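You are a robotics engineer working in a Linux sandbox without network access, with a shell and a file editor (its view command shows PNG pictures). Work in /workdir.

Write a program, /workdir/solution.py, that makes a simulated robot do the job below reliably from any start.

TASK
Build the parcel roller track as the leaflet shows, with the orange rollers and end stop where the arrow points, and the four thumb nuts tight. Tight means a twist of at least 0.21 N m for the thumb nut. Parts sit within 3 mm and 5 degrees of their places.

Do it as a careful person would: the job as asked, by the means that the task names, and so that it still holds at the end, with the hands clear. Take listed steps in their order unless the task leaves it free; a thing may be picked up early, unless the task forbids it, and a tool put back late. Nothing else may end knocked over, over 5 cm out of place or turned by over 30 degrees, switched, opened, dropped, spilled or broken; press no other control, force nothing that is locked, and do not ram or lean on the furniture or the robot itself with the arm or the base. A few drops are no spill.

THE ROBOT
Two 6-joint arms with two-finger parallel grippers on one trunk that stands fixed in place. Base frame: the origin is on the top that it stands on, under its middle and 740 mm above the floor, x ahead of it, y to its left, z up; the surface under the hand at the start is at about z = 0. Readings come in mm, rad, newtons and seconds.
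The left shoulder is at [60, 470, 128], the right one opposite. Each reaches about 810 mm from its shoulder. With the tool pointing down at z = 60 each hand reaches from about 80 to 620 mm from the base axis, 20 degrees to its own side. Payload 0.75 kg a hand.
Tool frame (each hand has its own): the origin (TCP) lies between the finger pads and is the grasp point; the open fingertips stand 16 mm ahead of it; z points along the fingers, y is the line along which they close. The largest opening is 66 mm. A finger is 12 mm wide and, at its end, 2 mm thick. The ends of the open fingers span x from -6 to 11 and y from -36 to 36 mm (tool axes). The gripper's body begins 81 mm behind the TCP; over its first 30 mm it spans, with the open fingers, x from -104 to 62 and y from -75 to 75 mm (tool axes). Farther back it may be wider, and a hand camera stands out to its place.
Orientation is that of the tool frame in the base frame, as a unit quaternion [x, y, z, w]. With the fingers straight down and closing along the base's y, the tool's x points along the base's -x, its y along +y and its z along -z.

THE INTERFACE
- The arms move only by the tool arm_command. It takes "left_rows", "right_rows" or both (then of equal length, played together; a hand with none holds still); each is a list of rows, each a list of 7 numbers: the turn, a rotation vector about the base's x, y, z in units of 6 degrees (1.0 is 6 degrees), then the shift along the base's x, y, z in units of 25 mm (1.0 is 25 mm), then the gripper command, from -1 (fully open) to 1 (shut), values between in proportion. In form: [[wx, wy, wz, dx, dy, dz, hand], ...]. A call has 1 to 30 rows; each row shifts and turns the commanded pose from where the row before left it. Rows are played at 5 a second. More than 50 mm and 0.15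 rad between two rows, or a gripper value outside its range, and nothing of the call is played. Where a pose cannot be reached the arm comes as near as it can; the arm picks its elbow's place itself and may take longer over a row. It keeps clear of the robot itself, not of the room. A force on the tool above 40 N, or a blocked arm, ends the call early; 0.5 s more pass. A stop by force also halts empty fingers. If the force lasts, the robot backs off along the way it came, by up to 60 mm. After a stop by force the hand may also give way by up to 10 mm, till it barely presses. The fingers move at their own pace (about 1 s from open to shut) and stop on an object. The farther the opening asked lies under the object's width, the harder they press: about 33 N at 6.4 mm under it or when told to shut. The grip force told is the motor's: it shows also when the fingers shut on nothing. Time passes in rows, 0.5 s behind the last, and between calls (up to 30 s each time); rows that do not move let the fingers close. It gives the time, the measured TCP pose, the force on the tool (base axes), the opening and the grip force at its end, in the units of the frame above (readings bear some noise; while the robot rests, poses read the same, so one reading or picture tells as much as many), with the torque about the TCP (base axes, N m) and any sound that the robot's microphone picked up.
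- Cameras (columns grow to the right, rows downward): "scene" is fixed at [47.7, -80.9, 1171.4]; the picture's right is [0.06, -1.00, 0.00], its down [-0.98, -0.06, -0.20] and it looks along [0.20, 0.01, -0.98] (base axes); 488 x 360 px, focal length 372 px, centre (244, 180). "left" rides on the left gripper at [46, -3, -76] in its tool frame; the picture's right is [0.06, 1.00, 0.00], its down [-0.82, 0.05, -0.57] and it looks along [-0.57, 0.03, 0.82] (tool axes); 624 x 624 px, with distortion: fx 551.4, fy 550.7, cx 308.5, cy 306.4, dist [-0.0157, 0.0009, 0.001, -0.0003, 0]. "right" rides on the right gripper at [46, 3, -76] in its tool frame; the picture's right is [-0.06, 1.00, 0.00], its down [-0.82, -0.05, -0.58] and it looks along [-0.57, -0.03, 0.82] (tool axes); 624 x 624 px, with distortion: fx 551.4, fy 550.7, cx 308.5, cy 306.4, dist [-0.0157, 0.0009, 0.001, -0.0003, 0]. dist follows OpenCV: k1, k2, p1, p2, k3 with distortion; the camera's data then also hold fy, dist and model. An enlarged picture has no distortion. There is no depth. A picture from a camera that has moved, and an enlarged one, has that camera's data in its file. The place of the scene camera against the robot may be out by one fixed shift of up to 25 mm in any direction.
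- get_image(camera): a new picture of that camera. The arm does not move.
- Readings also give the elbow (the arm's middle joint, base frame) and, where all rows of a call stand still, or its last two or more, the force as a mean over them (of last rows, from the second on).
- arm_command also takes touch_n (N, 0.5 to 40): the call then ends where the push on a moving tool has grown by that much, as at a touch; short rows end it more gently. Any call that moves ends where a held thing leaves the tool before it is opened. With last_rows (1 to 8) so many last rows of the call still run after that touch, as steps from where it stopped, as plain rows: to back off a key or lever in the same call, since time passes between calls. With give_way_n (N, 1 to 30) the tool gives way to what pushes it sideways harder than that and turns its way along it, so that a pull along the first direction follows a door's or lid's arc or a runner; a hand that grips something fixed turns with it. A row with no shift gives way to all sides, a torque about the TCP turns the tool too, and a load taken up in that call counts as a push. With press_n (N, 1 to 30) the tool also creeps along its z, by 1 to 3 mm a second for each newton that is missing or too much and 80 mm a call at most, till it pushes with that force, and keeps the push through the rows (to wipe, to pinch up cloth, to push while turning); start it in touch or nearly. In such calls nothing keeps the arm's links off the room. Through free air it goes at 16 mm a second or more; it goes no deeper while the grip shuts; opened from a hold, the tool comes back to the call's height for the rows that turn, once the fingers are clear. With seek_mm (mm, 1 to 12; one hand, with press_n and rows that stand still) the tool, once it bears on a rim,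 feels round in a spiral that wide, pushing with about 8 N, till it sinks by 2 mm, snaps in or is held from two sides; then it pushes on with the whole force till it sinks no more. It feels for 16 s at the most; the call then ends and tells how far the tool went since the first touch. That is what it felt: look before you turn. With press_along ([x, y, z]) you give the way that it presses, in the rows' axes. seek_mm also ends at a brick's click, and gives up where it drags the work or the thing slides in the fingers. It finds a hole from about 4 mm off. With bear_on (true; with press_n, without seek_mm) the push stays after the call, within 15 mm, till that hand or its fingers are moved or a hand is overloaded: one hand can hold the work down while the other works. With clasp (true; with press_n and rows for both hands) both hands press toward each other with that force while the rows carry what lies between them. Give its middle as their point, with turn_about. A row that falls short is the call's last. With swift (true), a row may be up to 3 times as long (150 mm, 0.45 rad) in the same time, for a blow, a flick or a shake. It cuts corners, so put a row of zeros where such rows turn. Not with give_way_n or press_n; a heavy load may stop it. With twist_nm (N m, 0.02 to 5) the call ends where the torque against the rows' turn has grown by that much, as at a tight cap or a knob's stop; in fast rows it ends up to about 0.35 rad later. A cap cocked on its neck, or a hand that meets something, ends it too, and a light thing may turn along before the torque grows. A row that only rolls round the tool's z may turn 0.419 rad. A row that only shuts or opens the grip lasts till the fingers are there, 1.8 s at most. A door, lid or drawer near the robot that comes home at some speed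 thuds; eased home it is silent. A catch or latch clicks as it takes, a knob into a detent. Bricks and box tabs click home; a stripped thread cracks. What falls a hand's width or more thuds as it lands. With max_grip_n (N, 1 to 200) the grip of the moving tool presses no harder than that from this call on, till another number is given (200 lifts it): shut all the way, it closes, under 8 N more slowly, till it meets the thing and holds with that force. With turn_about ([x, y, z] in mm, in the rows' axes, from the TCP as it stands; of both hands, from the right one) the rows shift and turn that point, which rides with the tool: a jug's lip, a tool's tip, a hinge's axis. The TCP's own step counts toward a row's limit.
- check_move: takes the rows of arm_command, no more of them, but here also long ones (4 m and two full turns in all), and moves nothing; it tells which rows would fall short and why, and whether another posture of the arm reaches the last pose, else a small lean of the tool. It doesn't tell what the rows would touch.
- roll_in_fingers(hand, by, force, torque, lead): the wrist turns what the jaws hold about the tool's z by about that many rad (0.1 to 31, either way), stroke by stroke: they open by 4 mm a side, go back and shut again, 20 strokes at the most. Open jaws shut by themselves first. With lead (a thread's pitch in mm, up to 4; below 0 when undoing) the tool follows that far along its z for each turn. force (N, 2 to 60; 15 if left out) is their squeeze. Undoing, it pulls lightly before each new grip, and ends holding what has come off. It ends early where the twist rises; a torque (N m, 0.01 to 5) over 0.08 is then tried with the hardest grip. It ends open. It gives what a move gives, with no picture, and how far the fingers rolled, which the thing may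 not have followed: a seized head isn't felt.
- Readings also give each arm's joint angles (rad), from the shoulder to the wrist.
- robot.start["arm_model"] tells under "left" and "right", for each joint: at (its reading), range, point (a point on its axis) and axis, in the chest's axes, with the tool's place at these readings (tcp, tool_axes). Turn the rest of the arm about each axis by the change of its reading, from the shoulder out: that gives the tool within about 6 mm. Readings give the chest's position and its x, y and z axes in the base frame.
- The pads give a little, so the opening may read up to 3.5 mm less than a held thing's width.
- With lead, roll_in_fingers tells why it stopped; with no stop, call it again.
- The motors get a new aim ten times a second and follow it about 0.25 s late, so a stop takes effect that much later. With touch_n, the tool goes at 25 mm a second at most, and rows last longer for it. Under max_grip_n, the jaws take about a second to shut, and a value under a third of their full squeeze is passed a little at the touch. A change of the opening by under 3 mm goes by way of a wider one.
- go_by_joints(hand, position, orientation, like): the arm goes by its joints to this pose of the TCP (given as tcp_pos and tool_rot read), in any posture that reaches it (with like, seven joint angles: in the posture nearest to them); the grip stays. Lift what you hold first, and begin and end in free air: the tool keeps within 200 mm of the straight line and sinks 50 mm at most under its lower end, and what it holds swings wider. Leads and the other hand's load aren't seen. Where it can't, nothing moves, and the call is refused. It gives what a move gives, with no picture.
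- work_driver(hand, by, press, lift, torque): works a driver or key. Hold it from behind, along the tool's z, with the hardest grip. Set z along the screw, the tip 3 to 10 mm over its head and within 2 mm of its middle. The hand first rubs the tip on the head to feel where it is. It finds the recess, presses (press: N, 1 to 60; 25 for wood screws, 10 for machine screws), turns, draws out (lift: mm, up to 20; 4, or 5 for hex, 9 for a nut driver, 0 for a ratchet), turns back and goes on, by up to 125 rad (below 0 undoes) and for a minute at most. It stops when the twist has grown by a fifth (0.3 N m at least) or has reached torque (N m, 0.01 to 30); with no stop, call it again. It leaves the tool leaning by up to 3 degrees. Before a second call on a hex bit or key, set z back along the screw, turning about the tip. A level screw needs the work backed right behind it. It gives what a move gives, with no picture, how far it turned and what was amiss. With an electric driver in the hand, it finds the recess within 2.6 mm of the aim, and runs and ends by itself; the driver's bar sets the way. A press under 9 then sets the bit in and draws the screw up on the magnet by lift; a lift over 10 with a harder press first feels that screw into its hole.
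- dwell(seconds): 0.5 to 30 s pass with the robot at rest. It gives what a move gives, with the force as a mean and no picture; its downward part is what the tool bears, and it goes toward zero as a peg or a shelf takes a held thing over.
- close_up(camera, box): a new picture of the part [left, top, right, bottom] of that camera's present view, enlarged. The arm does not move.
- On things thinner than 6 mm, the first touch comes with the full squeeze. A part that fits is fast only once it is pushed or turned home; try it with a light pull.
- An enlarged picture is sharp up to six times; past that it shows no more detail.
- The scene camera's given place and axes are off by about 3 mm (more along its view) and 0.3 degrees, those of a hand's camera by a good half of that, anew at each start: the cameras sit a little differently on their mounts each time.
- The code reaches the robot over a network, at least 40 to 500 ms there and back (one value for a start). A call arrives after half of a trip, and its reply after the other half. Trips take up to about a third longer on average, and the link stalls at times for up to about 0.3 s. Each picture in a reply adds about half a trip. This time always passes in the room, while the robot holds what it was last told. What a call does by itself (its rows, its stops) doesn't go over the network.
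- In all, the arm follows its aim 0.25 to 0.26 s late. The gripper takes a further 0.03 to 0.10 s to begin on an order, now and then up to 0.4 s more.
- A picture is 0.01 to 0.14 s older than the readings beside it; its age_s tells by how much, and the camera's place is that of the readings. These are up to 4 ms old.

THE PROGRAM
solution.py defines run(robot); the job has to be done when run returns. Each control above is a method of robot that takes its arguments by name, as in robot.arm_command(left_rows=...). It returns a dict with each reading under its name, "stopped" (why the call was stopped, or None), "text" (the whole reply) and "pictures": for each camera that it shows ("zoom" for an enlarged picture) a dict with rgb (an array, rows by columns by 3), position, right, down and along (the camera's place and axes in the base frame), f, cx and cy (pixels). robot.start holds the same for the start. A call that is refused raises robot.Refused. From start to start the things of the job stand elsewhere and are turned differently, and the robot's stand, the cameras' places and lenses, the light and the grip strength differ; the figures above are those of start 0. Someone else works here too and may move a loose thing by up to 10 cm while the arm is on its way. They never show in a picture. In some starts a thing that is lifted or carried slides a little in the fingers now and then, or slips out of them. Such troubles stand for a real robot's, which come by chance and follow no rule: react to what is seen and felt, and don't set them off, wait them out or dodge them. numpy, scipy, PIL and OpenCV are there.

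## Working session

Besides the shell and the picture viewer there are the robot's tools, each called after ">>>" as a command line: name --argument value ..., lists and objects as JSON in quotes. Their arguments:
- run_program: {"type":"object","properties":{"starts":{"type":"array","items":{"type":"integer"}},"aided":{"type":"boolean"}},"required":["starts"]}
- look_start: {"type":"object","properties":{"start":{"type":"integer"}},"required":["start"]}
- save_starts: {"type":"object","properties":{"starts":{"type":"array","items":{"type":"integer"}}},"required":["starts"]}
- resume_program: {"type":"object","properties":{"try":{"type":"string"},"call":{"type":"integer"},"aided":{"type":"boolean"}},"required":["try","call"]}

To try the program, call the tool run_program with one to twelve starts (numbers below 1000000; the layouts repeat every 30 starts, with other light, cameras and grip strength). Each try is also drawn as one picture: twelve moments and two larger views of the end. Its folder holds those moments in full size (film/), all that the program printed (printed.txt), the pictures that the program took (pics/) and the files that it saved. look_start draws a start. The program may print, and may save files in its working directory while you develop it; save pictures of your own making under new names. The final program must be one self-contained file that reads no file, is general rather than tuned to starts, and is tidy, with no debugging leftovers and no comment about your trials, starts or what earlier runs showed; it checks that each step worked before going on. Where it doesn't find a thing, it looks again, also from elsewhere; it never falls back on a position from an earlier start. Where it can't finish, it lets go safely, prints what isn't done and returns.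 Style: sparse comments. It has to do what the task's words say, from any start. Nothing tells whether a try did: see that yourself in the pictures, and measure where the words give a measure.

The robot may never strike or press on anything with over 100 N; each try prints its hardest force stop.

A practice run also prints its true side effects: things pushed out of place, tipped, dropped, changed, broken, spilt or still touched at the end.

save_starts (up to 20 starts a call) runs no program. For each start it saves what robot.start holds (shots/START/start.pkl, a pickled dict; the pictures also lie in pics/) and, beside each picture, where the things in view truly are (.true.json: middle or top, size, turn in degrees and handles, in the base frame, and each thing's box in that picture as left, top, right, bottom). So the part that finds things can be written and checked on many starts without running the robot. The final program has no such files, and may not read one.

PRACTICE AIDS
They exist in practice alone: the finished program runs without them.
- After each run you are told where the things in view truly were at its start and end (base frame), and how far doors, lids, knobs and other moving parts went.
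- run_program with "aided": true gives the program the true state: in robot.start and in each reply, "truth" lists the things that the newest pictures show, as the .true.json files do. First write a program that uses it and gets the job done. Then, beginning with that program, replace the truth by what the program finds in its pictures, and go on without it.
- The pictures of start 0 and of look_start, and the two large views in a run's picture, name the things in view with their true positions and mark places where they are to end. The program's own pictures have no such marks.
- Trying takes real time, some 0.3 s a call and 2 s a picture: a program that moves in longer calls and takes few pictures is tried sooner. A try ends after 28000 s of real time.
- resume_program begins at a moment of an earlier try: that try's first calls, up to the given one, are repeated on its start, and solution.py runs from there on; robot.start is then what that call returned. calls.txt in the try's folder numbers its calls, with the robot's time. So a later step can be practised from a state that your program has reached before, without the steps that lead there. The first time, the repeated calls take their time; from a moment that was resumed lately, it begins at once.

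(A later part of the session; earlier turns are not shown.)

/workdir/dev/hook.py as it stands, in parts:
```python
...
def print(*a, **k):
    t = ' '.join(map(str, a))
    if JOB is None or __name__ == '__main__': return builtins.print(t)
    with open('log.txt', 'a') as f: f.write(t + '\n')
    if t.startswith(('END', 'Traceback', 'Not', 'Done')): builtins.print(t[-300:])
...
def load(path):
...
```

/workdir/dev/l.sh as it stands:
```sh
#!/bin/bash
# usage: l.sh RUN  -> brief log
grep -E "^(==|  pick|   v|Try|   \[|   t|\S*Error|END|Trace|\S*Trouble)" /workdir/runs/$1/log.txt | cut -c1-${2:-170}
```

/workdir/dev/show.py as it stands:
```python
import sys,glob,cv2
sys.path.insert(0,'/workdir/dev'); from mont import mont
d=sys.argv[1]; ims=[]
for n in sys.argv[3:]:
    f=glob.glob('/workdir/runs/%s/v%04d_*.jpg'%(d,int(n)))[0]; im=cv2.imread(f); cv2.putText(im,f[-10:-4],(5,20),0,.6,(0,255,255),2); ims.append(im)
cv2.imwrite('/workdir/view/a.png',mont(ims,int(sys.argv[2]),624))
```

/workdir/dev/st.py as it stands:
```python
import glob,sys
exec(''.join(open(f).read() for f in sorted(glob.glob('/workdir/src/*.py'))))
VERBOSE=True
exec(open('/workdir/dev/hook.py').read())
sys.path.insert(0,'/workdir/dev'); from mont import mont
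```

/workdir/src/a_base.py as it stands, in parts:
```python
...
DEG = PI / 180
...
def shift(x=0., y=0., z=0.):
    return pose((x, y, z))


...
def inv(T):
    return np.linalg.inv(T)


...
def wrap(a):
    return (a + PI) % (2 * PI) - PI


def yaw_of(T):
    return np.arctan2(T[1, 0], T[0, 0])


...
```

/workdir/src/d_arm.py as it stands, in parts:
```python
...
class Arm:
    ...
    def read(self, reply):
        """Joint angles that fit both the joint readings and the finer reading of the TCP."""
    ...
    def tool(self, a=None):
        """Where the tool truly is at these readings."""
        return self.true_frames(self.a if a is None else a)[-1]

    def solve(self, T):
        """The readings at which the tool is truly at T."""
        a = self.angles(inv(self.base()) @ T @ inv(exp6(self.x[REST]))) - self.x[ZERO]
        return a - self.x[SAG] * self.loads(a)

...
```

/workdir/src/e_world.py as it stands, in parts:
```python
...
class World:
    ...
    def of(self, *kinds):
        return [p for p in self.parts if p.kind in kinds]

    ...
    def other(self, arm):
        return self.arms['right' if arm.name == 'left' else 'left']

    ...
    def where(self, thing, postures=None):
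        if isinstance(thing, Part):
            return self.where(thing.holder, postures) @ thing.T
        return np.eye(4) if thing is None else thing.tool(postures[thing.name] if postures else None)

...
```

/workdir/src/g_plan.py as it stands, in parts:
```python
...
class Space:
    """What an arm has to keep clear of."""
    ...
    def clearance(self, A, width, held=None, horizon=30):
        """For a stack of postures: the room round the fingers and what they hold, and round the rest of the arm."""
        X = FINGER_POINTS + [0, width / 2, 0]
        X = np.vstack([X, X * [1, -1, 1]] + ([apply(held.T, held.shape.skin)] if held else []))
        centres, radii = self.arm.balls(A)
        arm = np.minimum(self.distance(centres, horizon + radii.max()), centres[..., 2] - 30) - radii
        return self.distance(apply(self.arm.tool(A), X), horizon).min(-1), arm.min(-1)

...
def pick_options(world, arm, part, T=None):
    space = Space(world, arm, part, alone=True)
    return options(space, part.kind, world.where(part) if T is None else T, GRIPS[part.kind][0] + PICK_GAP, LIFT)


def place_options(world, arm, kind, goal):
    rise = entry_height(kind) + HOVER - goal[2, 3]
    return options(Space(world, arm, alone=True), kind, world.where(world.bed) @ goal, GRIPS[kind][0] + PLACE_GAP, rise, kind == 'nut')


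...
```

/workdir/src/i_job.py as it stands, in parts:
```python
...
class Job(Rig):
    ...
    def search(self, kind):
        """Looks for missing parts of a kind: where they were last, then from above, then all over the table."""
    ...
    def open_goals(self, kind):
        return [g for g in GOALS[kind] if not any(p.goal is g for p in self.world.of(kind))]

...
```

```bash
cd /workdir; cat > /tmp/a.py <<'E'
exec(open('/workdir/dev/st.py').read())
import glob
for r in '026_start5','026_start7':
    J,n=load(sorted(glob.glob('/workdir/runs/%s/state_*end.pkl'%r))[-1]); w=J.world
    print(r,[T[:3,3] for T in w.leaflets])
    for p in w.parts: 
        if p.goal is None: print('  ',p.kind,w.where(p)[:3,3],'%.0f'%(yaw_of(p.T)/DEG),p.lost,p.found,p.racked,None if p.rack is None else p.rack[:2,3])
    goals=J.open_goals('steel'); print([g[0,3] for g in goals])
    for p in w.of('steel'):
        if p.goal is None:
            for arm in J.arms: print(' pick',arm.name,pick_options(w,arm,p)[0])
    for g in goals:
        for arm in J.arms: print(' place',arm.name,place_options(w,arm,'steel',g)[0])
E
python3 /tmp/a.py; dev/l.sh 026_start5 | grep -E "pick|==|Try" | head -30
```

```text
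026_start5 [array([ 529.7 , -804.98,    0.  ]), array([529.7 , -14.98,   0.  ]), array([529.7 , 775.02,   0.  ])]
   bed [287.75  41.32   0.25] 93 False True False None
   bar [265.74 292.63  -0.09] 177 False True False None
   bar [ 421.66 -266.98   -0.03] 0 False True False None
   stop [477.7    8.95  -0.03] 96 False True False None
   orange [318.64 396.97  23.7 ] 89 False True True [318.64 396.97]
   orange [ 308.93 -383.59   23.66] 89 False True True [ 308.93 -383.59]
   steel [115.83 388.66  10.  ] 44 False True False [ 252.45 -427.39]
   nut [ 419.54 -155.11   -0.01] -1 False True False None
   nut [415.85 100.83  -0.02] 5 False True False None
   nut [ 409.49 -101.09   -0.02] 5 False True False None
   nut [416.33  47.13  -0.02] -4 False True False None
   spacer [124.72 648.76  -0.  ] 0 False True False None
   spacer [ 307.7  -153.57   -0.01] -0 False True False None
[np.float64(-72.0)]
 pick left [inf inf inf inf inf inf inf inf inf]
 pick right [inf inf inf inf inf inf inf inf inf]
 place left [2.23 2.18 2.03 2.09 2.02 2.36 2.3   inf 3.24]
 place right [1.63 1.74 1.68 1.94 1.79 2.28 2.17  inf 3.12]
026_start7 [array([ 530.7 , -779.46,    0.  ]), array([530.7 ,  10.54,   0.  ]), array([530.7 , 800.54,   0.  ])]
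   bed [307.86  37.67   0.21] -94 False True False None
   bar [270.97 283.79  -0.08] 176 False True False None
   bar [ 390.9  -263.7    -0.01] 1 True True False None
   stop [499.2  -13.38  -0.04] 86 False True False None
   orange [313.35 400.83  23.64] 90 False True True [313.35 400.83]
   orange [ 311.25 -379.93   23.7 ] 90 False True True [ 311.25 -379.93]
   steel [652.13 -57.22  10.  ] 20 False True False [144.32   9.3 ]
   nut [517.68 304.73  -0.  ] -3 False True False None
   nut [ 391.67 -171.13   -0.02] 3 False True False None
   nut [432.99 -60.68  -0.01] 1 False True False None
   nut [498.88 174.67  -0.  ] 4 False True False None
   spacer [137.18 138.3   -0.01] -0 False True False None
   spacer [ 103.12 -118.74   -0.01] 0 False True False None
[np.float64(0.0)]
 pick left [inf inf inf inf inf inf inf inf inf]
 pick right [inf inf inf inf inf inf inf inf inf]
 place left [1.59 1.71 1.63 1.87 1.72 2.1  1.96  inf 2.57]
 place right [2.91 2.38 2.29 2.14 2.09 2.26 2.16  inf 2.72]
== rail call 43 t 107 lost []
  pick rail left at [322. 240.] cost 3.4 tilt 0 -> [  0. -60.  10.]
== rail call 84 t 166 lost []
  pick rail right at [ 296. -216.] cost 3.1 tilt 0 -> [ 0. 60. 10.]
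== steel call 124 t 228 lost []
  pick steel left at [185. 413.] cost 8.0 tilt 20 -> [-72.   0.  33.]
Trying again: the steel is not where it was
== steel call 130 t 244 lost []
  pick steel left at [261. 397.] cost 2.8 tilt 0 -> [-36.   0.  33.]
== steel call 171 t 306 lost []
  pick steel left at [429. 396.] cost 3.1 tilt 0 -> [ 0.  0. 33.]
== steel call 203 t 353 lost []
  pick steel left at [373. 396.] cost 3.1 tilt 0 -> [36.  0. 33.]
== steel call 238 t 402 lost []
  pick steel right at [ 366. -384.] cost 2.6 tilt 0 -> [-108.    0.   33.]
== steel call 275 t 459 lost []
Trying again: no arm can bring a steel to its place
== steel call 276 t 475 lost []
Trying again: no arm can bring a steel to its place
== steel call 276 t 475 lost []
Trying again: no arm can bring a steel to its place
== steel call 276 t 475 lost []
Trying again: no arm can bring a steel to its place
== steel call 276 t 475 lost []
Trying again: no arm can bring a steel to its place
== steel call 276 t 475 lost []
Trying again: no arm can bring a steel to its place
```

```bash
cd /workdir; head -26 runs/026_start5/log.txt | cut -c1-150; head -32 runs/026_start7/log.txt | cut -c1-150; python3 - <<'E'
import cv2,glob,numpy as np
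ims=[cv2.imread(sorted(glob.glob('/workdir/runs/026_start%d/v*_s.jpg'%k))[0]) for k in (5,7)]
print([i.shape for i in ims]); w=min(i.shape[1] for i in ims)
cv2.imwrite('/workdir/view/a.png',np.vstack([i[:,:w] for i in ims]))
E
```

```text
   v13 l sh0.82 bed(286.8 42.8 93.42)  low:
   v15 l sh0.73 bed(289.7 43.5 93.31)  low:rai0.45
   v17 l sh0.82 bed(289.7 43.3 93.29)  low:
   v19 l sh0.74 bed(290.5 42.9 93.27)  low:bar0.47 ste0.33
   v21 l sh0.76 bed(290.4 42.9 93.27)  low:ste0.42
   v23 l sh0.79 bed(290.3 42.8 93.27)  low:bar0.42
   v25 l sh0.85 bed(290.1 42.6 93.28)  low:
   v30 r sh0.76 bed(289.6 42.2 93.24)  low:
   v32 r sh0.82 bed(288.4 41.9 93.10)  low:nut0.35
   v34 r sh0.77 bed(287.8 41.5 93.05)  low:
   v36 r sh0.79 bed(287.3 41.7 92.98)  low:ste0.17 spa0.04
   v38 r sh0.71 bed(287.4 41.7 92.99)  low:bar0.31
   v40 r sh0.77 bed(287.3 41.8 92.98)  low:
   v42 r sh0.76 bed(287.2 41.9 92.98)  low:ste0.08
   v13 l sh0.85 bed(285.7 42.9 93.09)  low:
   v15 l sh0.51 bed(285.8 42.7 92.98)  low:bed0.16 rai0.09
   v17 l sh0.81 bed(285.9 42.6 92.83)  low:
   v19 l sh0.76 bed(287.1 41.8 92.84)  low:bar0.47
   v21 l sh0.79 bed(286.9 41.8 92.88)  low:
   v23 l sh0.80 bed(286.7 41.6 92.87)  low:bar0.43
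   v25 l sh0.85 bed(286.6 41.3 92.87)  low:
   v30 r sh0.81 bed(286.9 41.8 92.91)  low:
   v32 r sh0.87 bed(287.2 42.0 92.95)  low:
   v34 r sh0.78 bed(287.3 41.7 92.96)  low:
   v36 r sh0.84 bed(287.1 41.7 92.94)  low:
   v38 r sh0.77 bed(287.3 41.8 92.96)  low:
   v19 l sh0.72 bed(302.2 38.6 -94.05)  low:rai0.44
   v21 l sh0.73 bed(302.6 37.9 -94.06)  low:
   v23 l sh0.80 bed(302.1 36.8 -94.04)  low:
   v25 l sh0.68 bed(302.5 35.7 -94.05)  low:ora0.00 nut0.48
   v27 l sh0.76 bed(302.7 35.5 -94.08)  low:
   v29 l sh0.76 bed(302.6 35.3 -94.09)  low:sto0.35
   v31 l sh0.60 bed(302.7 35.4 -94.09)  low:rai0.43
   v35 r sh0.68 bed(303.7 36.4 -93.99)  low:sto0.16
   v37 r sh0.74 bed(303.8 36.8 -93.98)  low:
   v39 r sh0.69 bed(305.1 37.9 -93.85)  low:
   v41 r sh0.74 bed(305.8 37.9 -93.78)  low:ste0.27 ste0.06
   v43 r sh0.73 bed(306.1 37.9 -93.75)  low:ste0.19
   v45 r sh0.72 bed(306.1 38.0 -93.75)  low:ste0.02
   v47 r sh0.82 bed(306.1 38.0 -93.74)  low:
   v19 l sh0.69 bed(306.3 37.1 -93.75)  low:rai0.28
   v21 l sh0.72 bed(306.2 38.0 -93.78)  low:rai0.48 sto0.48
   v23 l sh0.77 bed(307.2 37.6 -93.70)  low:nut0.46
   v25 l sh0.76 bed(307.3 37.3 -93.75)  low:nut0.44
   v27 l sh0.71 bed(307.2 37.7 -93.70)  low:
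   v29 l sh0.78 bed(307.5 37.8 -93.65)  low:
   v31 l sh0.64 bed(307.6 37.9 -93.64)  low:rai0.48
   v35 r sh0.74 bed(307.0 37.7 -93.72)  low:sto0.21
   v37 r sh0.80 bed(307.1 38.0 -93.70)  low:
   v39 r sh0.74 bed(306.9 37.8 -93.71)  low:rai0.44
   v41 r sh0.79 bed(306.7 37.8 -93.74)  low:
   v43 r sh0.77 bed(306.8 37.9 -93.73)  low:
   v45 r sh0.76 bed(306.7 37.9 -93.72)  low:
   v47 r sh0.81 bed(306.7 37.9 -93.72)  low:
   v16 s sh0.85 bed(306.6 37.9 -93.73)  low:ste0.45
== rail call 48 t 94 lost ['steel']
  pick rail left at [278. 235.] cost 3.7 tilt 0 -> [ 0. 60. 10.]
      g51 z79.0 e[ 0.02  0.04 -0.31] r[ 0.06 -0.08  0.01] f[-1.  0.  2.]
[(635, 1215, 3), (812, 1458, 3)]
```

View /workdir/view/a.png

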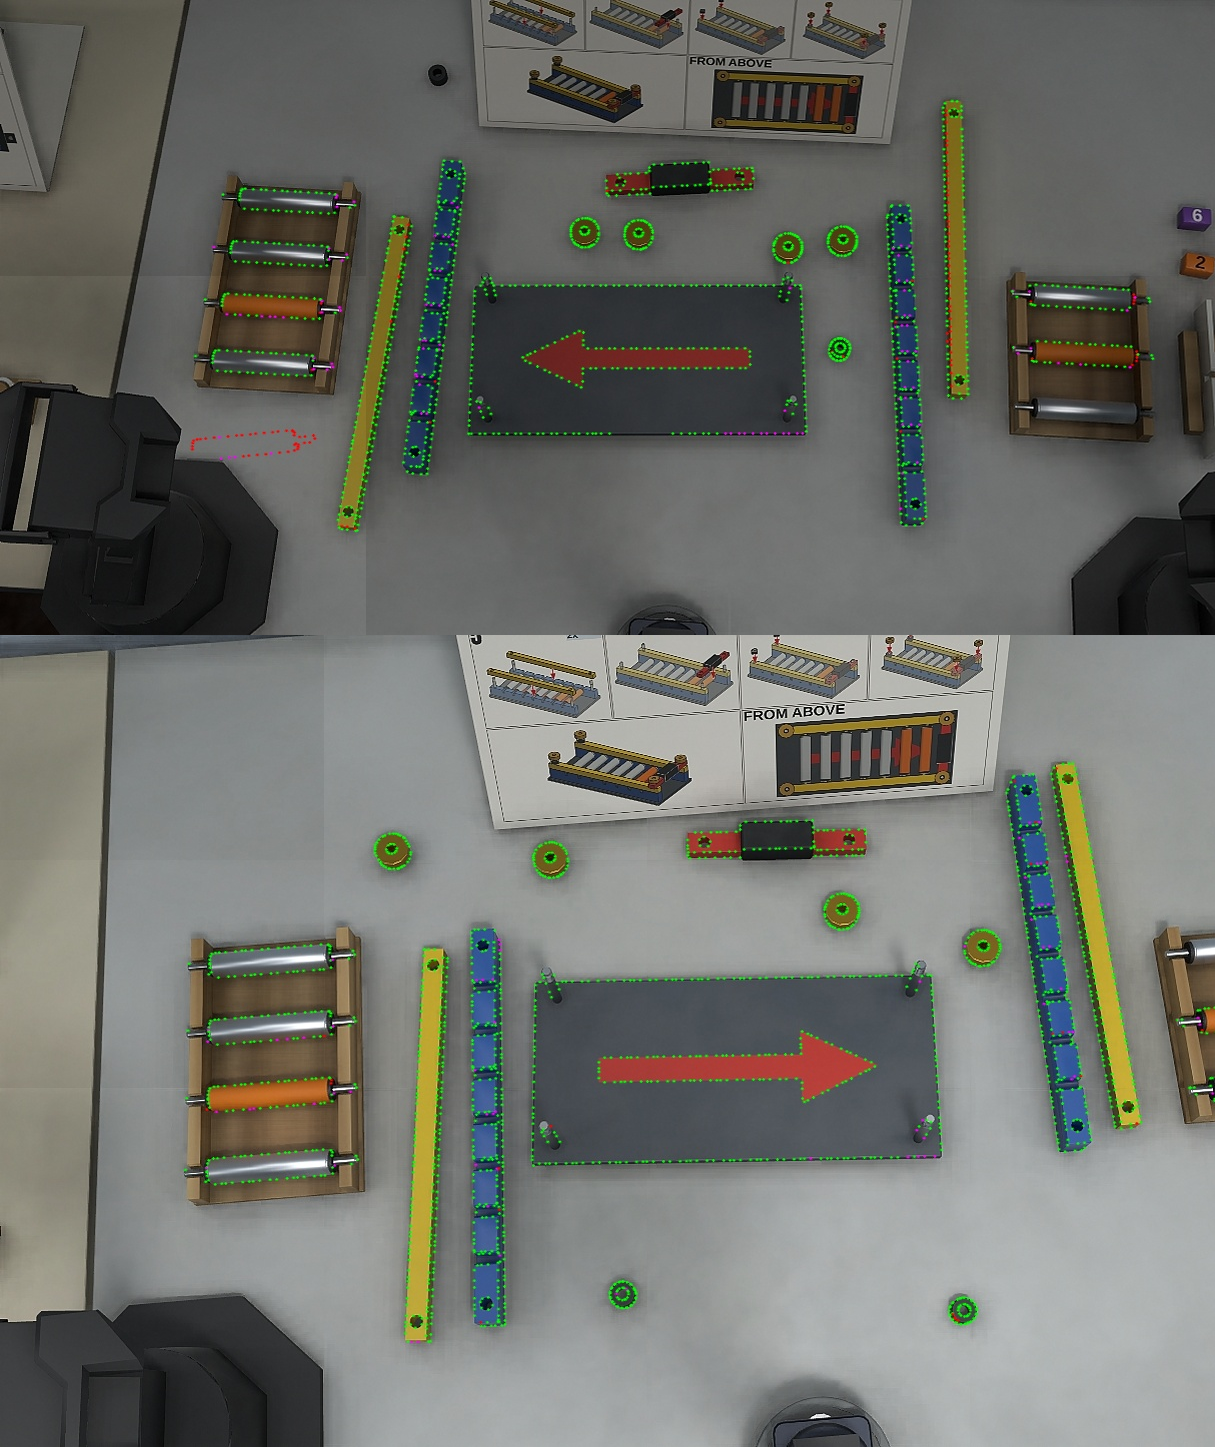

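```bash
cd /workdir; cat > dev/sl.py <<'E'
import sys,glob,re,numpy as np
for d in sorted(glob.glob('/workdir/runs/%s_*'%sys.argv[1])):
    out=[]; cur=None
    for l in open(d+'/log.txt'):
        if l.startswith('  pick'): cur=[l.split()[1],[]]; out.append(cur)
        m=re.search(r'v(\d+) .*slid\[([^\]]*)\]',l)
        if m and cur: cur[1].append([int(m[1])]+[float(x) for x in m[2].split()])
    s=''
    for k,v in out:
        if v:
            v=np.array(v); big=(abs(v[:,1:4]).max(1)>2.6)|(abs(v[:,4:6]).max(1)>2.6)
            if big.any(): i=big.argmax(); s+='\n   %s v%d(%d/%d) %s max %s'%(k,v[i,0],i,len(v),v[i,1:].round(1),abs(v[:,1:]).max(0).round(1))
    print(d[-12:],len(out),s)
E
python3 dev/sl.py 026; cat > /tmp/a.py <<'E'
exec(open('/workdir/dev/st.py').read())
import glob
for r in '026_start2','026_start8':
    J,n=load(sorted(glob.glob('/workdir/runs/%s/state_*end.pkl'%r))[-1]); w=J.world
    m=J.move; arm=m.arm; part=m.part
    T=w.where(w.bed)@shift(z=100-m.end[2,3])@m.end@inv(part.T); goal=arm.solve(T)
    sp=Space(w,arm); print(r,[T[:3,3] for T in w.leaflets],part.kind,w.where(part)[:3,3],'a',arm.a,'goal',goal,T[:3,3],'other',w.other(arm).a,w.other(arm).tool()[:3,3])
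    print(sp.clearance(np.array([arm.a,goal]),arm.width,arm.held))
    def raised(a,z):
        T = arm.tool(a); b = arm.solve(shift(z=max(0, z - T[2, 3])) @ T)
        return np.clip(a + wrap(b - a), arm.limits[0] - .05, arm.limits[1] + .05)
    for z in 135,170,220,280:
        a,b=raised(arm.a,z),raised(goal,z)
        for p,q in (arm.a,a),(a,b),(b,goal):
            A=np.linspace(p,q,20); c=sp.clearance(A,arm.width,arm.held); print('  ',z,c[0].min().round(),c[1].min().round(),arm.tool(A)[:,2,3].min().round(),end=';')
        print()
E
python3 /tmp/a.py
```

```text
s/026_start1 9 
s/026_start2 1 
s/026_start3 20 
   spacer v616(5/7) [ 1.3  0.9  2.7  0.  -0.4 -0.1] max [1.7 0.9 2.7 0.2 1.  0.1]
   nut v962(3/13) [ 0.6  0.8  0.5 -0.3 -3.1  0.4] max [0.6 0.9 1.  0.4 3.1 1.2]
s/026_start4 20 
   nut v583(2/15) [ 1.5 -0.7 -1.1 -0.2 -8.2  0.5] max [1.7 1.  1.4 1.2 8.6 4.5]
   nut v941(2/13) [ 1.5 -0.8 -1.5 -0.3 -3.8 -0.3] max [5.8 1.1 7.6 0.7 7.7 1.9]
s/026_start5 7 
s/026_start6 17 
   nut v683(2/71) [ 2.4 -0.6  1.2 -0.1 -2.8  0.4] max [3.2 0.7 2.6 1.5 7.5 6.1]
s/026_start7 7 
   rail v95(8/11) [-2.1 -1.   4.1 -0.3  1.8 -0. ] max [2.2 1.1 4.2 0.6 1.8 0. ]
s/026_start8 20 
   stop v475(4/5) [-5.   1.1 -8.9  0.3 14.7  0.7] max [ 5.   1.1  8.9  0.7 14.7  0.7]
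   nut v570(4/11) [-0.7 -0.9  1.8  0.8  7.4 -0.6] max [2.4 0.9 1.8 0.9 7.4 1. ]
   nut v911(0/2) [ 2.   0.8  3.9 -0.3  0.5  0.1] max [2.3 0.9 3.9 0.3 0.5 0.1]
026_start2 [array([ 534.48, -782.5 ,    0.  ]), array([534.48,   7.5 ,   0.  ]), array([534.48, 797.5 ,   0.  ])] rail [ 427.48 -227.28  112.59] a [0.55 0.29 1.5  0.08 1.35 0.63] goal [ 1.38  0.44  1.3   0.08  1.42 -0.32] [135.79   1.83 120.87] other [ 0.15 -0.36  1.89  0.    1.6   0.  ] [307.79 498.45 242.75]
(array([29.21, 22.01]), array([30.  , 12.58]))
   135 29.0 30.0 133.0
   135 30.0 13.0 135.0
   135 22.0 13.0 121.0

   170 29.0 30.0 133.0
   170 30.0 13.0 170.0
   170 22.0 13.0 121.0

   220 29.0 30.0 133.0
   220 30.0 13.0 220.0
   220 22.0 13.0 121.0

   280 29.0 30.0 133.0
   280 30.0 13.0 269.0
   280 22.0 13.0 121.0

026_start8 [array([ 489.02, -731.84,    0.  ]), array([489.02,  58.16,   0.  ]), array([489.02, 848.16,   0.  ])] nut [125.68  12.1  114.17] a [1.44 0.45 1.26 0.01 1.43 0.59] goal [ 0.98  0.4   1.39  0.02  1.37 -2.17] [319.28 -83.54 118.49] other [ 0.15 -0.36  1.9   0.    1.6   0.  ] [315.32 503.8  240.69]
(array([30.  , 22.38]), array([14.71, 30.  ]))
   135 30.0 15.0 133.0
   135 30.0 15.0 135.0
   135 22.0 30.0 118.0

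   170 30.0 15.0 133.0
   170 30.0 15.0 170.0
   170 22.0 30.0 118.0

   220 30.0 15.0 133.0
   220 30.0 15.0 220.0
   220 22.0 30.0 118.0

   280 30.0 15.0 133.0
   280 30.0 15.0 264.0
   280 22.0 30.0 118.0
```

```bash
cd /workdir; dev/l.sh 026_start8 | sed -n '/== stop/,/== spacer/p' | cut -c1-170; sed -n '/^== nut call 56/,+45p' runs/026_start4/log.txt | cut -c1-160 | grep -v "      g"; python3 dev/show.py 026_start8 3 475 474 570; cp view/a.png /tmp/1.png; python3 dev/show.py 026_start4 3 584 583 941; python3 -c "
import cv2,numpy as np; cv2.imwrite('/workdir/view/a.png',np.vstack([cv2.imread('/tmp/1.png'),cv2.imread('/workdir/view/a.png')]))"
```

```text
== stop call 444 t 624 lost []
  pick stop left at [422. 146.] cost 8.1 tilt 30 -> [142.   0.  56.]
   v447 l sh0.79 bed(257.2 57.8 -90.23) stop 74:0.97 low:
   v450 l sh0.67 bed(257.2 57.8 -90.23) stop 85:0.72 low:
   v458 l sh0.58 bed(257.2 57.8 -90.23) stop 69:0.78 slid[-0.56  0.44 -0.32 -0.51  0.03 -0.04] sd[0.94 0.37 0.58 0.94 0.21 0.19] low:
   v467 l sh0.62 bed(257.0 57.7 -90.23) stop 90:0.44 slid[ 0.51  0.54 -0.72 -0.67  0.15 -0.03] sd[0.88 0.6  0.56 0.81 0.26 0.23] low:sto0.44
   v466 r sh0.62 bed(257.1 58.0 -90.20) stop 172:0.63 slid[ 1.08  0.62 -1.04 -0.08  0.17 -0.05] sd[0.22 0.33 0.2  0.42 0.13 0.18] low:rai0.13 ora0.47 ora0.47
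   v476 l sh0.56 bed(257.0 58.0 -90.20) stop 90:0.42 slid[ 1.2   0.64 -1.03 -0.15  0.1   0.02] sd[0.74 0.39 0.5  0.7  0.24 0.26] low:sto0.42
   v475 r sh0.48 bed(257.1 58.0 -90.23) stop 144:0.01 slid[-5.04  1.12 -8.93  0.31 14.72  0.66] sd[1.27 1.1  1.24 1.26 2.02 1.59] low:sto0.01 ora0.25
   v485 l sh0.76 bed(257.1 58.0 -90.24) stop 65:1.00 off[ 0.19  0.45  0.08 -0.04 -0.02 -0.39] low:
== spacer call 485 t 677 lost []
== nut call 561 t 981 lost []
  pick nut right at [ 500. -361.] cost 3.1 tilt 0 -> [142. -60.  68.]
   v564 r sh0.58 bed(232.3 22.6 -75.59) nut 71:0.82 low:
   v567 r sh0.60 bed(232.3 22.6 -75.59) nut 89:0.81 low:
   v575 r sh0.61 bed(232.3 22.6 -75.59) nut 72:0.86 slid[ 0.23 -0.72 -0.8  -0.06 -0.17  0.26] sd[0.91 0.82 0.9  1.31 1.26 1.22] low:
   v584 r sh0.69 bed(231.8 23.2 -75.62) nut 74:0.54 slid[ 0.15 -0.72 -0.78 -0.03 -0.3   0.32] sd[0.74 0.42 0.92 1.43 1.35 1.28] low:
   v583 l sh0.72 bed(231.8 23.1 -75.60) nut 25:0.06 slid[ 1.5  -0.72 -1.08 -0.24 -8.19  0.52] sd[0.71 0.53 1.16 1.97 1.94 2.09] low:nut0.06
   v587 r sh0.69 bed(231.9 23.2 -75.60) nut 80:0.48 slid[ 0.48 -0.84 -1.17 -0.29  0.13  0.88] sd[0.69 0.48 0.87 1.97 1.59 2.15] low:nut0.48
   v586 l sh0.74 bed(231.8 23.2 -75.60) nut 24:0.22 slid[ 1.55 -0.76 -1.16 -0.52 -7.85  1.16] sd[0.71 0.5  1.16 1.94 1.86 2.08] low:nut0.22
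   v590 r sh0.69 bed(231.8 23.2 -75.60) nut 76:0.55 slid[ 1.41 -0.8  -1.05 -0.63 -7.67  1.39] sd[0.64 0.47 1.01 1.9  1.82 1.96] low:rai0.48
   v589 l sh0.72 bed(231.8 23.2 -75.59) nut 27:0.21 slid[ 0.61 -0.79 -0.66 -0.82 -4.3   1.74] sd[0.88 0.5  1.27 1.99 1.87 2.11] low:nut0.21
   thread False z 82.2 [-0.2 -0.7 -2.8]
   v600 r sh0.70 bed(231.7 23.2 -75.58) nut 81:0.47 slid[ 0.38 -0.92 -0.91 -0.77 -0.82  2.34] sd[0.69 0.47 0.84 1.95 1.59 2.1 ] low:rai0.47 nut0.47
   v599 l sh0.73 bed(231.7 23.2 -75.56) nut 23:0.16 slid[ 1.66 -0.87 -1.16 -1.04 -8.55  2.48] sd[0.72 0.5  1.19 1.97 1.93 2.06] low:nut0.16
   v603 r sh0.65 bed(231.6 23.2 -75.56) nut 76:0.61 slid[ 1.51 -0.87 -1.08 -1.16 -8.35  2.72] sd[0.66 0.46 1.04 1.91 1.88 1.91] low:rai0.47
   v602 l sh0.74 bed(231.6 23.2 -75.56) nut 25:0.18 slid[ 1.51 -0.87 -1.08 -1.16 -8.35  2.72] sd[0.66 0.47 1.04 1.91 1.88 1.91] low:nut0.18
   v606 r sh0.64 bed(231.7 23.2 -75.55) nut 81:0.48 slid[ 0.24 -0.96 -0.79 -0.91 -0.41  3.49] sd[0.63 0.45 0.84 1.94 1.54 2.09] low:nut0.48
   v605 l sh0.80 bed(231.7 23.2 -75.55) nut 22:0.91 slid[ 0.72 -0.97 -1.44 -1.05 -0.74  3.99] sd[0.53 0.46 0.65 1.9  1.64 2.05] low:
   v609 r sh0.75 bed(231.7 23.2 -75.55) nut 74:0.58 slid[ 0.47 -0.97 -1.14 -1.03 -0.78  4.39] sd[0.62 0.41 0.83 1.8  1.57 1.92] low:
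   v608 l sh0.80 bed(231.6 23.2 -75.54) nut 22:0.94 slid[ 0.42 -0.99 -1.04 -1.16 -0.34  4.46] sd[0.39 0.41 0.47 1.75 1.36 1.9 ] low:
   thread True z 76.6 [1.2 2.6 1.3]Traceback (most recent call last):
  File "/workdir/dev/show.py", line 5, in <module>
    f=glob.glob('/workdir/runs/%s/v%04d_*.jpg'%(d,int(n)))[0]; im=cv2.imread(f); cv2.putText(im,f[-10:-4],(5,20),0,.6,(0,255,255),2); ims.append(im)
      ~~~~~~~~~~~~~~~~~~~~~~~~~~~~~~~~~~~~~~~~~~~~~~~~~~~~^^^
IndexError: list index out of range
Traceback (most recent call last):
  File "<string>", line 2, in <module>
    import cv2,numpy as np; cv2.imwrite('/workdir/view/a.png',np.vstack([cv2.imread('/tmp/1.png'),cv2.imread('/workdir/view/a.png')]))
                                                              ~~~~~~~~~^^^^^^^^^^^^^^^^^^^^^^^^^^^^^^^^^^^^^^^^^^^^^^^^^^^^^^^^^^^^^^
ValueError: all the input array dimensions except for the concatenation axis must match exactly, but along dimension 1, the array at index 0 has size 1215 and the array at index 1 has size 1872
```

View /workdir/view/a.png

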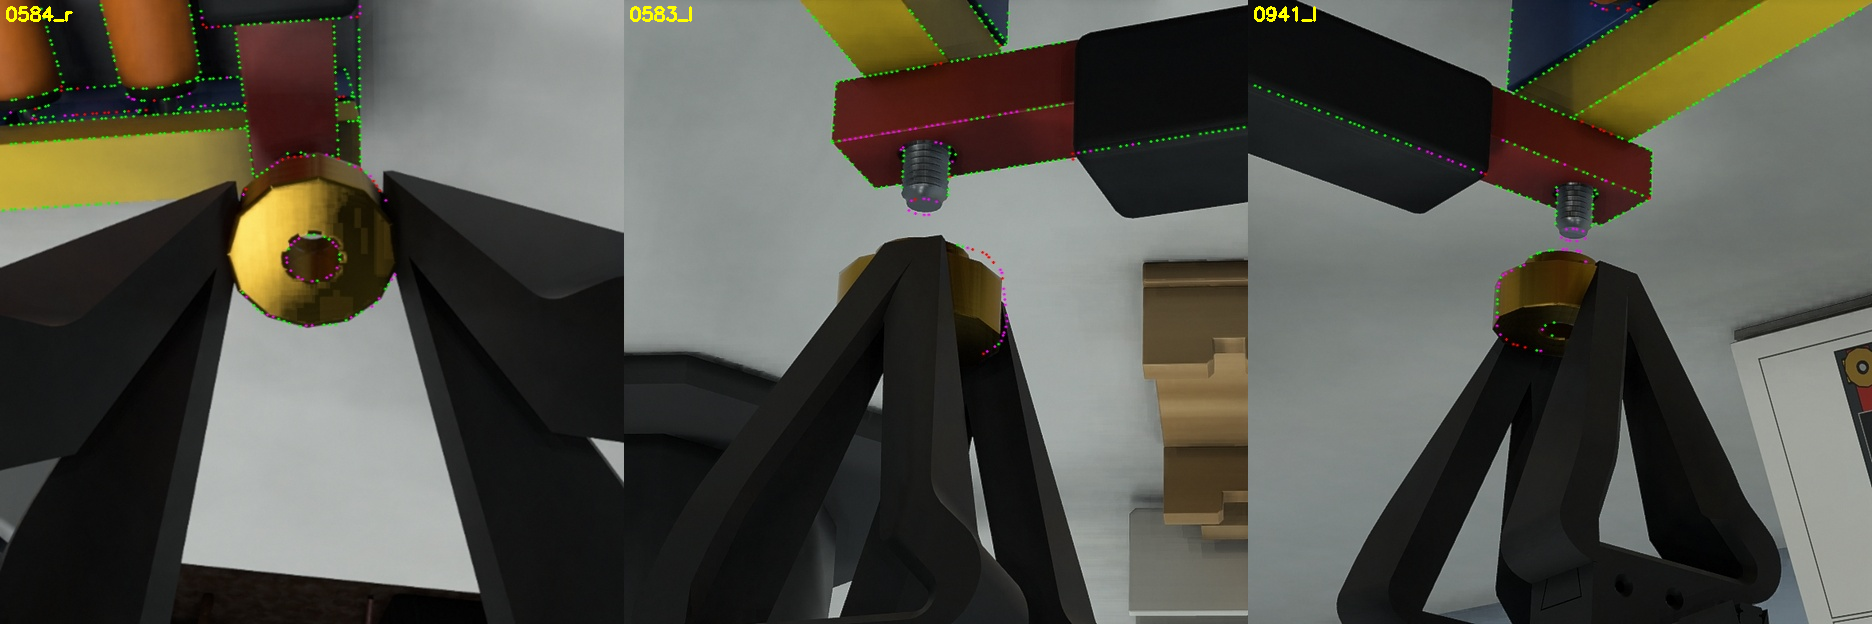

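```bash
cd /workdir; sed -n '600,735p' runs/026_start3/log.txt | grep -v "      g" | cut -c1-160; python3 dev/show.py 026_start3 3 846 845 962; cp view/a.png /tmp/1.png; python3 dev/show.py 026_start8 3 467 466 475; python3 -c "
import cv2,numpy as np; cv2.imwrite('/workdir/view/a.png',np.vstack([cv2.imread('/tmp/1.png'),cv2.imread('/workdir/view/a.png')]))"; head -c 900 shots/0/*scene*.true.json shots/0/pics/*scene*.true.json 2>/dev/null
```

```text
   [809] arm_command stopped=stopped in row 13 (left hand): the torque grew by the amount asked | 
   tighten True twist 0.37 room 5.6 h 68.3
   v823 l sh0.68 bed(228.1 8.7 96.24) nut 78:0.77 off[ 0.21  0.03  0.59  0.07  0.03 -1.38] low:
== nut call 823 t 1392 lost []
  pick nut right at [391. -40.] cost 2.8 tilt 0 -> [-142.   60.   68.]
   v826 r sh0.47 bed(228.2 8.7 96.24) nut 66:0.68 low:
   v829 r sh0.55 bed(228.2 8.7 96.24) nut 82:0.75 low:
   v838 r sh0.57 bed(228.2 8.8 96.24) nut 71:0.81 slid[ 0.44  0.73 -0.43  0.11 -0.01  0.04] sd[1.09 0.7  0.9  1.3  1.26 1.23] low:
   v846 r sh0.75 bed(228.1 9.0 96.32) nut 78:0.65 slid[ 0.35  0.91 -0.4  -0.01 -0.14  0.12] sd[0.73 0.43 0.93 1.42 1.34 1.28] low:
   v845 l sh0.62 bed(228.2 9.0 96.32) nut 23:0.50 slid[ 0.76  0.87 -1.04  0.03 -0.3   0.14] sd[0.34 0.42 0.34 1.35 1.21 1.26] low:bar0.45
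   [849] arm_command stopped=stopped in row 9 (right hand): the force on the tool passed its limit at 40 N (the readings are from after the stop) | 
Trying again: the right arm stopped in row 9 (right hand): the force on the tool passed its limit at 40 N (the readings are from after the stop); the commanded 
== nut call 850 t 1440 lost []
   v855 r sh0.75 bed(228.4 9.3 96.37) nut 77:0.72 slid[ 0.74  0.95 -0.93  0.03 -0.4   0.19] sd[0.63 0.43 0.77 1.46 1.32 1.3 ] low:
   v854 l sh0.63 bed(228.1 9.3 96.34) nut 25:0.61 slid[ 1.07  0.92 -1.4   0.11 -0.43  0.24] sd[0.33 0.41 0.32 1.37 1.2  1.28] low:bar0.43
   thread True z 75.2 [ 0.   1.4 -0.5]
   [911] arm_command stopped=stopped in row 10 (right hand): the torque grew by the amount asked | 
   [918] arm_command stopped=stopped in row 4 (right hand): the torque grew by the amount asked | 
   tighten True twist 0.39 room 5.6 h 68.0
   v930 r sh0.64 bed(228.1 9.5 96.31) nut 78:0.63 off[-0.02  0.04  0.3   0.01 -0.16 12.87] low:
== nut call 930 t 1592 lost []
  pick nut right at [ 381. -109.] cost 2.6 tilt 0 -> [-142.  -60.   68.]
   v935 r sh0.64 bed(228.4 9.5 96.33) nut 66:0.75 low:
   v938 r sh0.58 bed(228.4 9.5 96.33) nut 82:0.79 low:
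   v944 r sh0.68 bed(228.4 9.5 96.33) nut 73:0.77 slid[-0.05  0.72  0.91 -0.18 -0.34  0.2 ] sd[0.8  0.5  0.89 1.3  1.26 1.22] low:
   v952 r sh0.79 bed(229.0 9.5 96.31) nut 79:0.80 slid[-0.09  0.9   1.02 -0.27 -0.47  0.29] sd[0.62 0.42 0.88 1.43 1.35 1.27] low:rai0.45
   v951 l sh0.59 bed(229.0 9.4 96.31) nut 30:0.14 slid[-0.09  0.92  1.02 -0.28 -0.47  0.29] sd[0.63 0.42 0.88 1.43 1.35 1.27] low:bed0.12 nut0.14
   thread False z 82.9 [-1.1 -0.4 -2.4]
   v962 r sh0.73 bed(229.1 9.3 96.31) nut 81:0.61 slid[ 0.64  0.8   0.46 -0.33 -3.08  0.38] sd[0.6  0.52 0.8  2.03 1.77 2.13] low:rai0.26
   v961 l sh0.64 bed(229.1 9.3 96.31) nut 30:0.53 slid[ 0.54  0.81  0.55 -0.3  -2.92  0.46] sd[0.42 0.47 0.32 1.78 1.57 2.1 ] low:bed0.25
   thread False z 83.5 [-1.8 -1.5 -2.2]
   v970 r sh0.74 bed(229.0 9.4 96.27) nut 79:0.70 slid[ 0.44  0.94  0.6  -0.26 -2.47  0.68] sd[0.58 0.51 0.78 1.95 1.59 2.15] low:rai0.17
   v969 l sh0.62 bed(229.1 9.3 96.27) nut 29:0.59 slid[ 0.45  0.91  0.51 -0.32 -2.41  0.7 ] sd[0.42 0.48 0.32 1.81 1.46 2.12] low:bed0.21
   v973 r sh0.77 bed(229.2 9.3 96.29) nut 80:0.68 slid[ 0.41  0.89  0.68 -0.31 -2.25  0.91] sd[0.55 0.46 0.76 1.75 1.42 2.02] low:rai0.24
   v972 l sh0.67 bed(229.2 9.3 96.29) nut 30:0.72 slid[ 0.46  0.85  0.52 -0.32 -2.19  0.95] sd[0.38 0.42 0.32 1.59 1.32 2.  ] low:bed0.17
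   thread False z 85.5 [-1.4 -1.8 -1.2]
   v981 r sh0.70 bed(229.3 9.4 96.26) nut 80:0.67 slid[ 0.42  0.86  0.58 -0.37 -2.09  1.15] sd[0.54 0.44 0.75 1.61 1.34 1.91] low:rai0.00
   v980 l sh0.68 bed(229.3 9.4 96.26) nut 31:0.65 slid[ 0.33  0.87  0.71 -0.3  -2.03  1.17] sd[0.38 0.41 0.3  1.47 1.25 1.88] low:bed0.21
   thread False z 84.3 [-1.1 -0.6 -1.9]
Trying again: the nut does not go in
== nut call 989 t 1706 lost []
   v996 r sh0.78 bed(229.3 9.4 96.31) nut 80:0.61 slid[ 0.29  0.87  0.75 -0.32 -1.93  1.24] sd[0.55 0.43 0.76 1.54 1.31 1.84] low:
   v995 l sh0.67 bed(229.2 9.3 96.30) nut 29:0.73 slid[ 0.53  0.83  0.35 -0.33 -1.89  1.23] sd[0.37 0.4  0.31 1.42 1.21 1.82] low:bed0.29
   thread True z 74.5 [-0.1 -0.5 -3.5]
==> shots/0/pics/000_scene.true.json <==
{"time_s": 0.0, "things": [{"name": "track bed", "centre": [218.0, 5.0, 39.0], "size": [320.0, 150.0, 78.0], "yaw": 80.0, "tilt": 0, "foot_top_z": [0.0, 78.0], "box": [166, 160, 276, 230]}, {"name": "notched rail", "centre": [306.0, 244.0, 15.0], "size": [312.0, 18.0, 30.0], "yaw": 179.0, "tilt": 0, "foot_top_z": [0.0, 30.0], "box": [138, 115, 158, 213]}, {"name": "guide bar", "centre": [355.0, 298.0, 8.0], "size": [312.0, 16.0, 16.0], "yaw": 4.0, "tilt": 0, "foot_top_z": [0.0, 16.0], "box": [128, 101, 139, 196]}, {"name": "spacer", "centre": [356.0, 67.0, 6.0], "size": [19.0, 19.0, 12.0], "yaw": -172.0, "tilt": 0, "foot_top_z": [0.0, 12.0]}, {"name": "notched rail", "centre": [329.0, -208.0, 15.0], "size": [312.0, 18.0, 30.0], "yaw": -7.0, "tilt": 0, "foot_top_z": [0.0, 30.0], "box": [280, 117, 301, 213]}, {"name": "guide bar", "centre": [381.0, -270.0, 8.0], "size": [312.0, 16.0, 16.0]
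```

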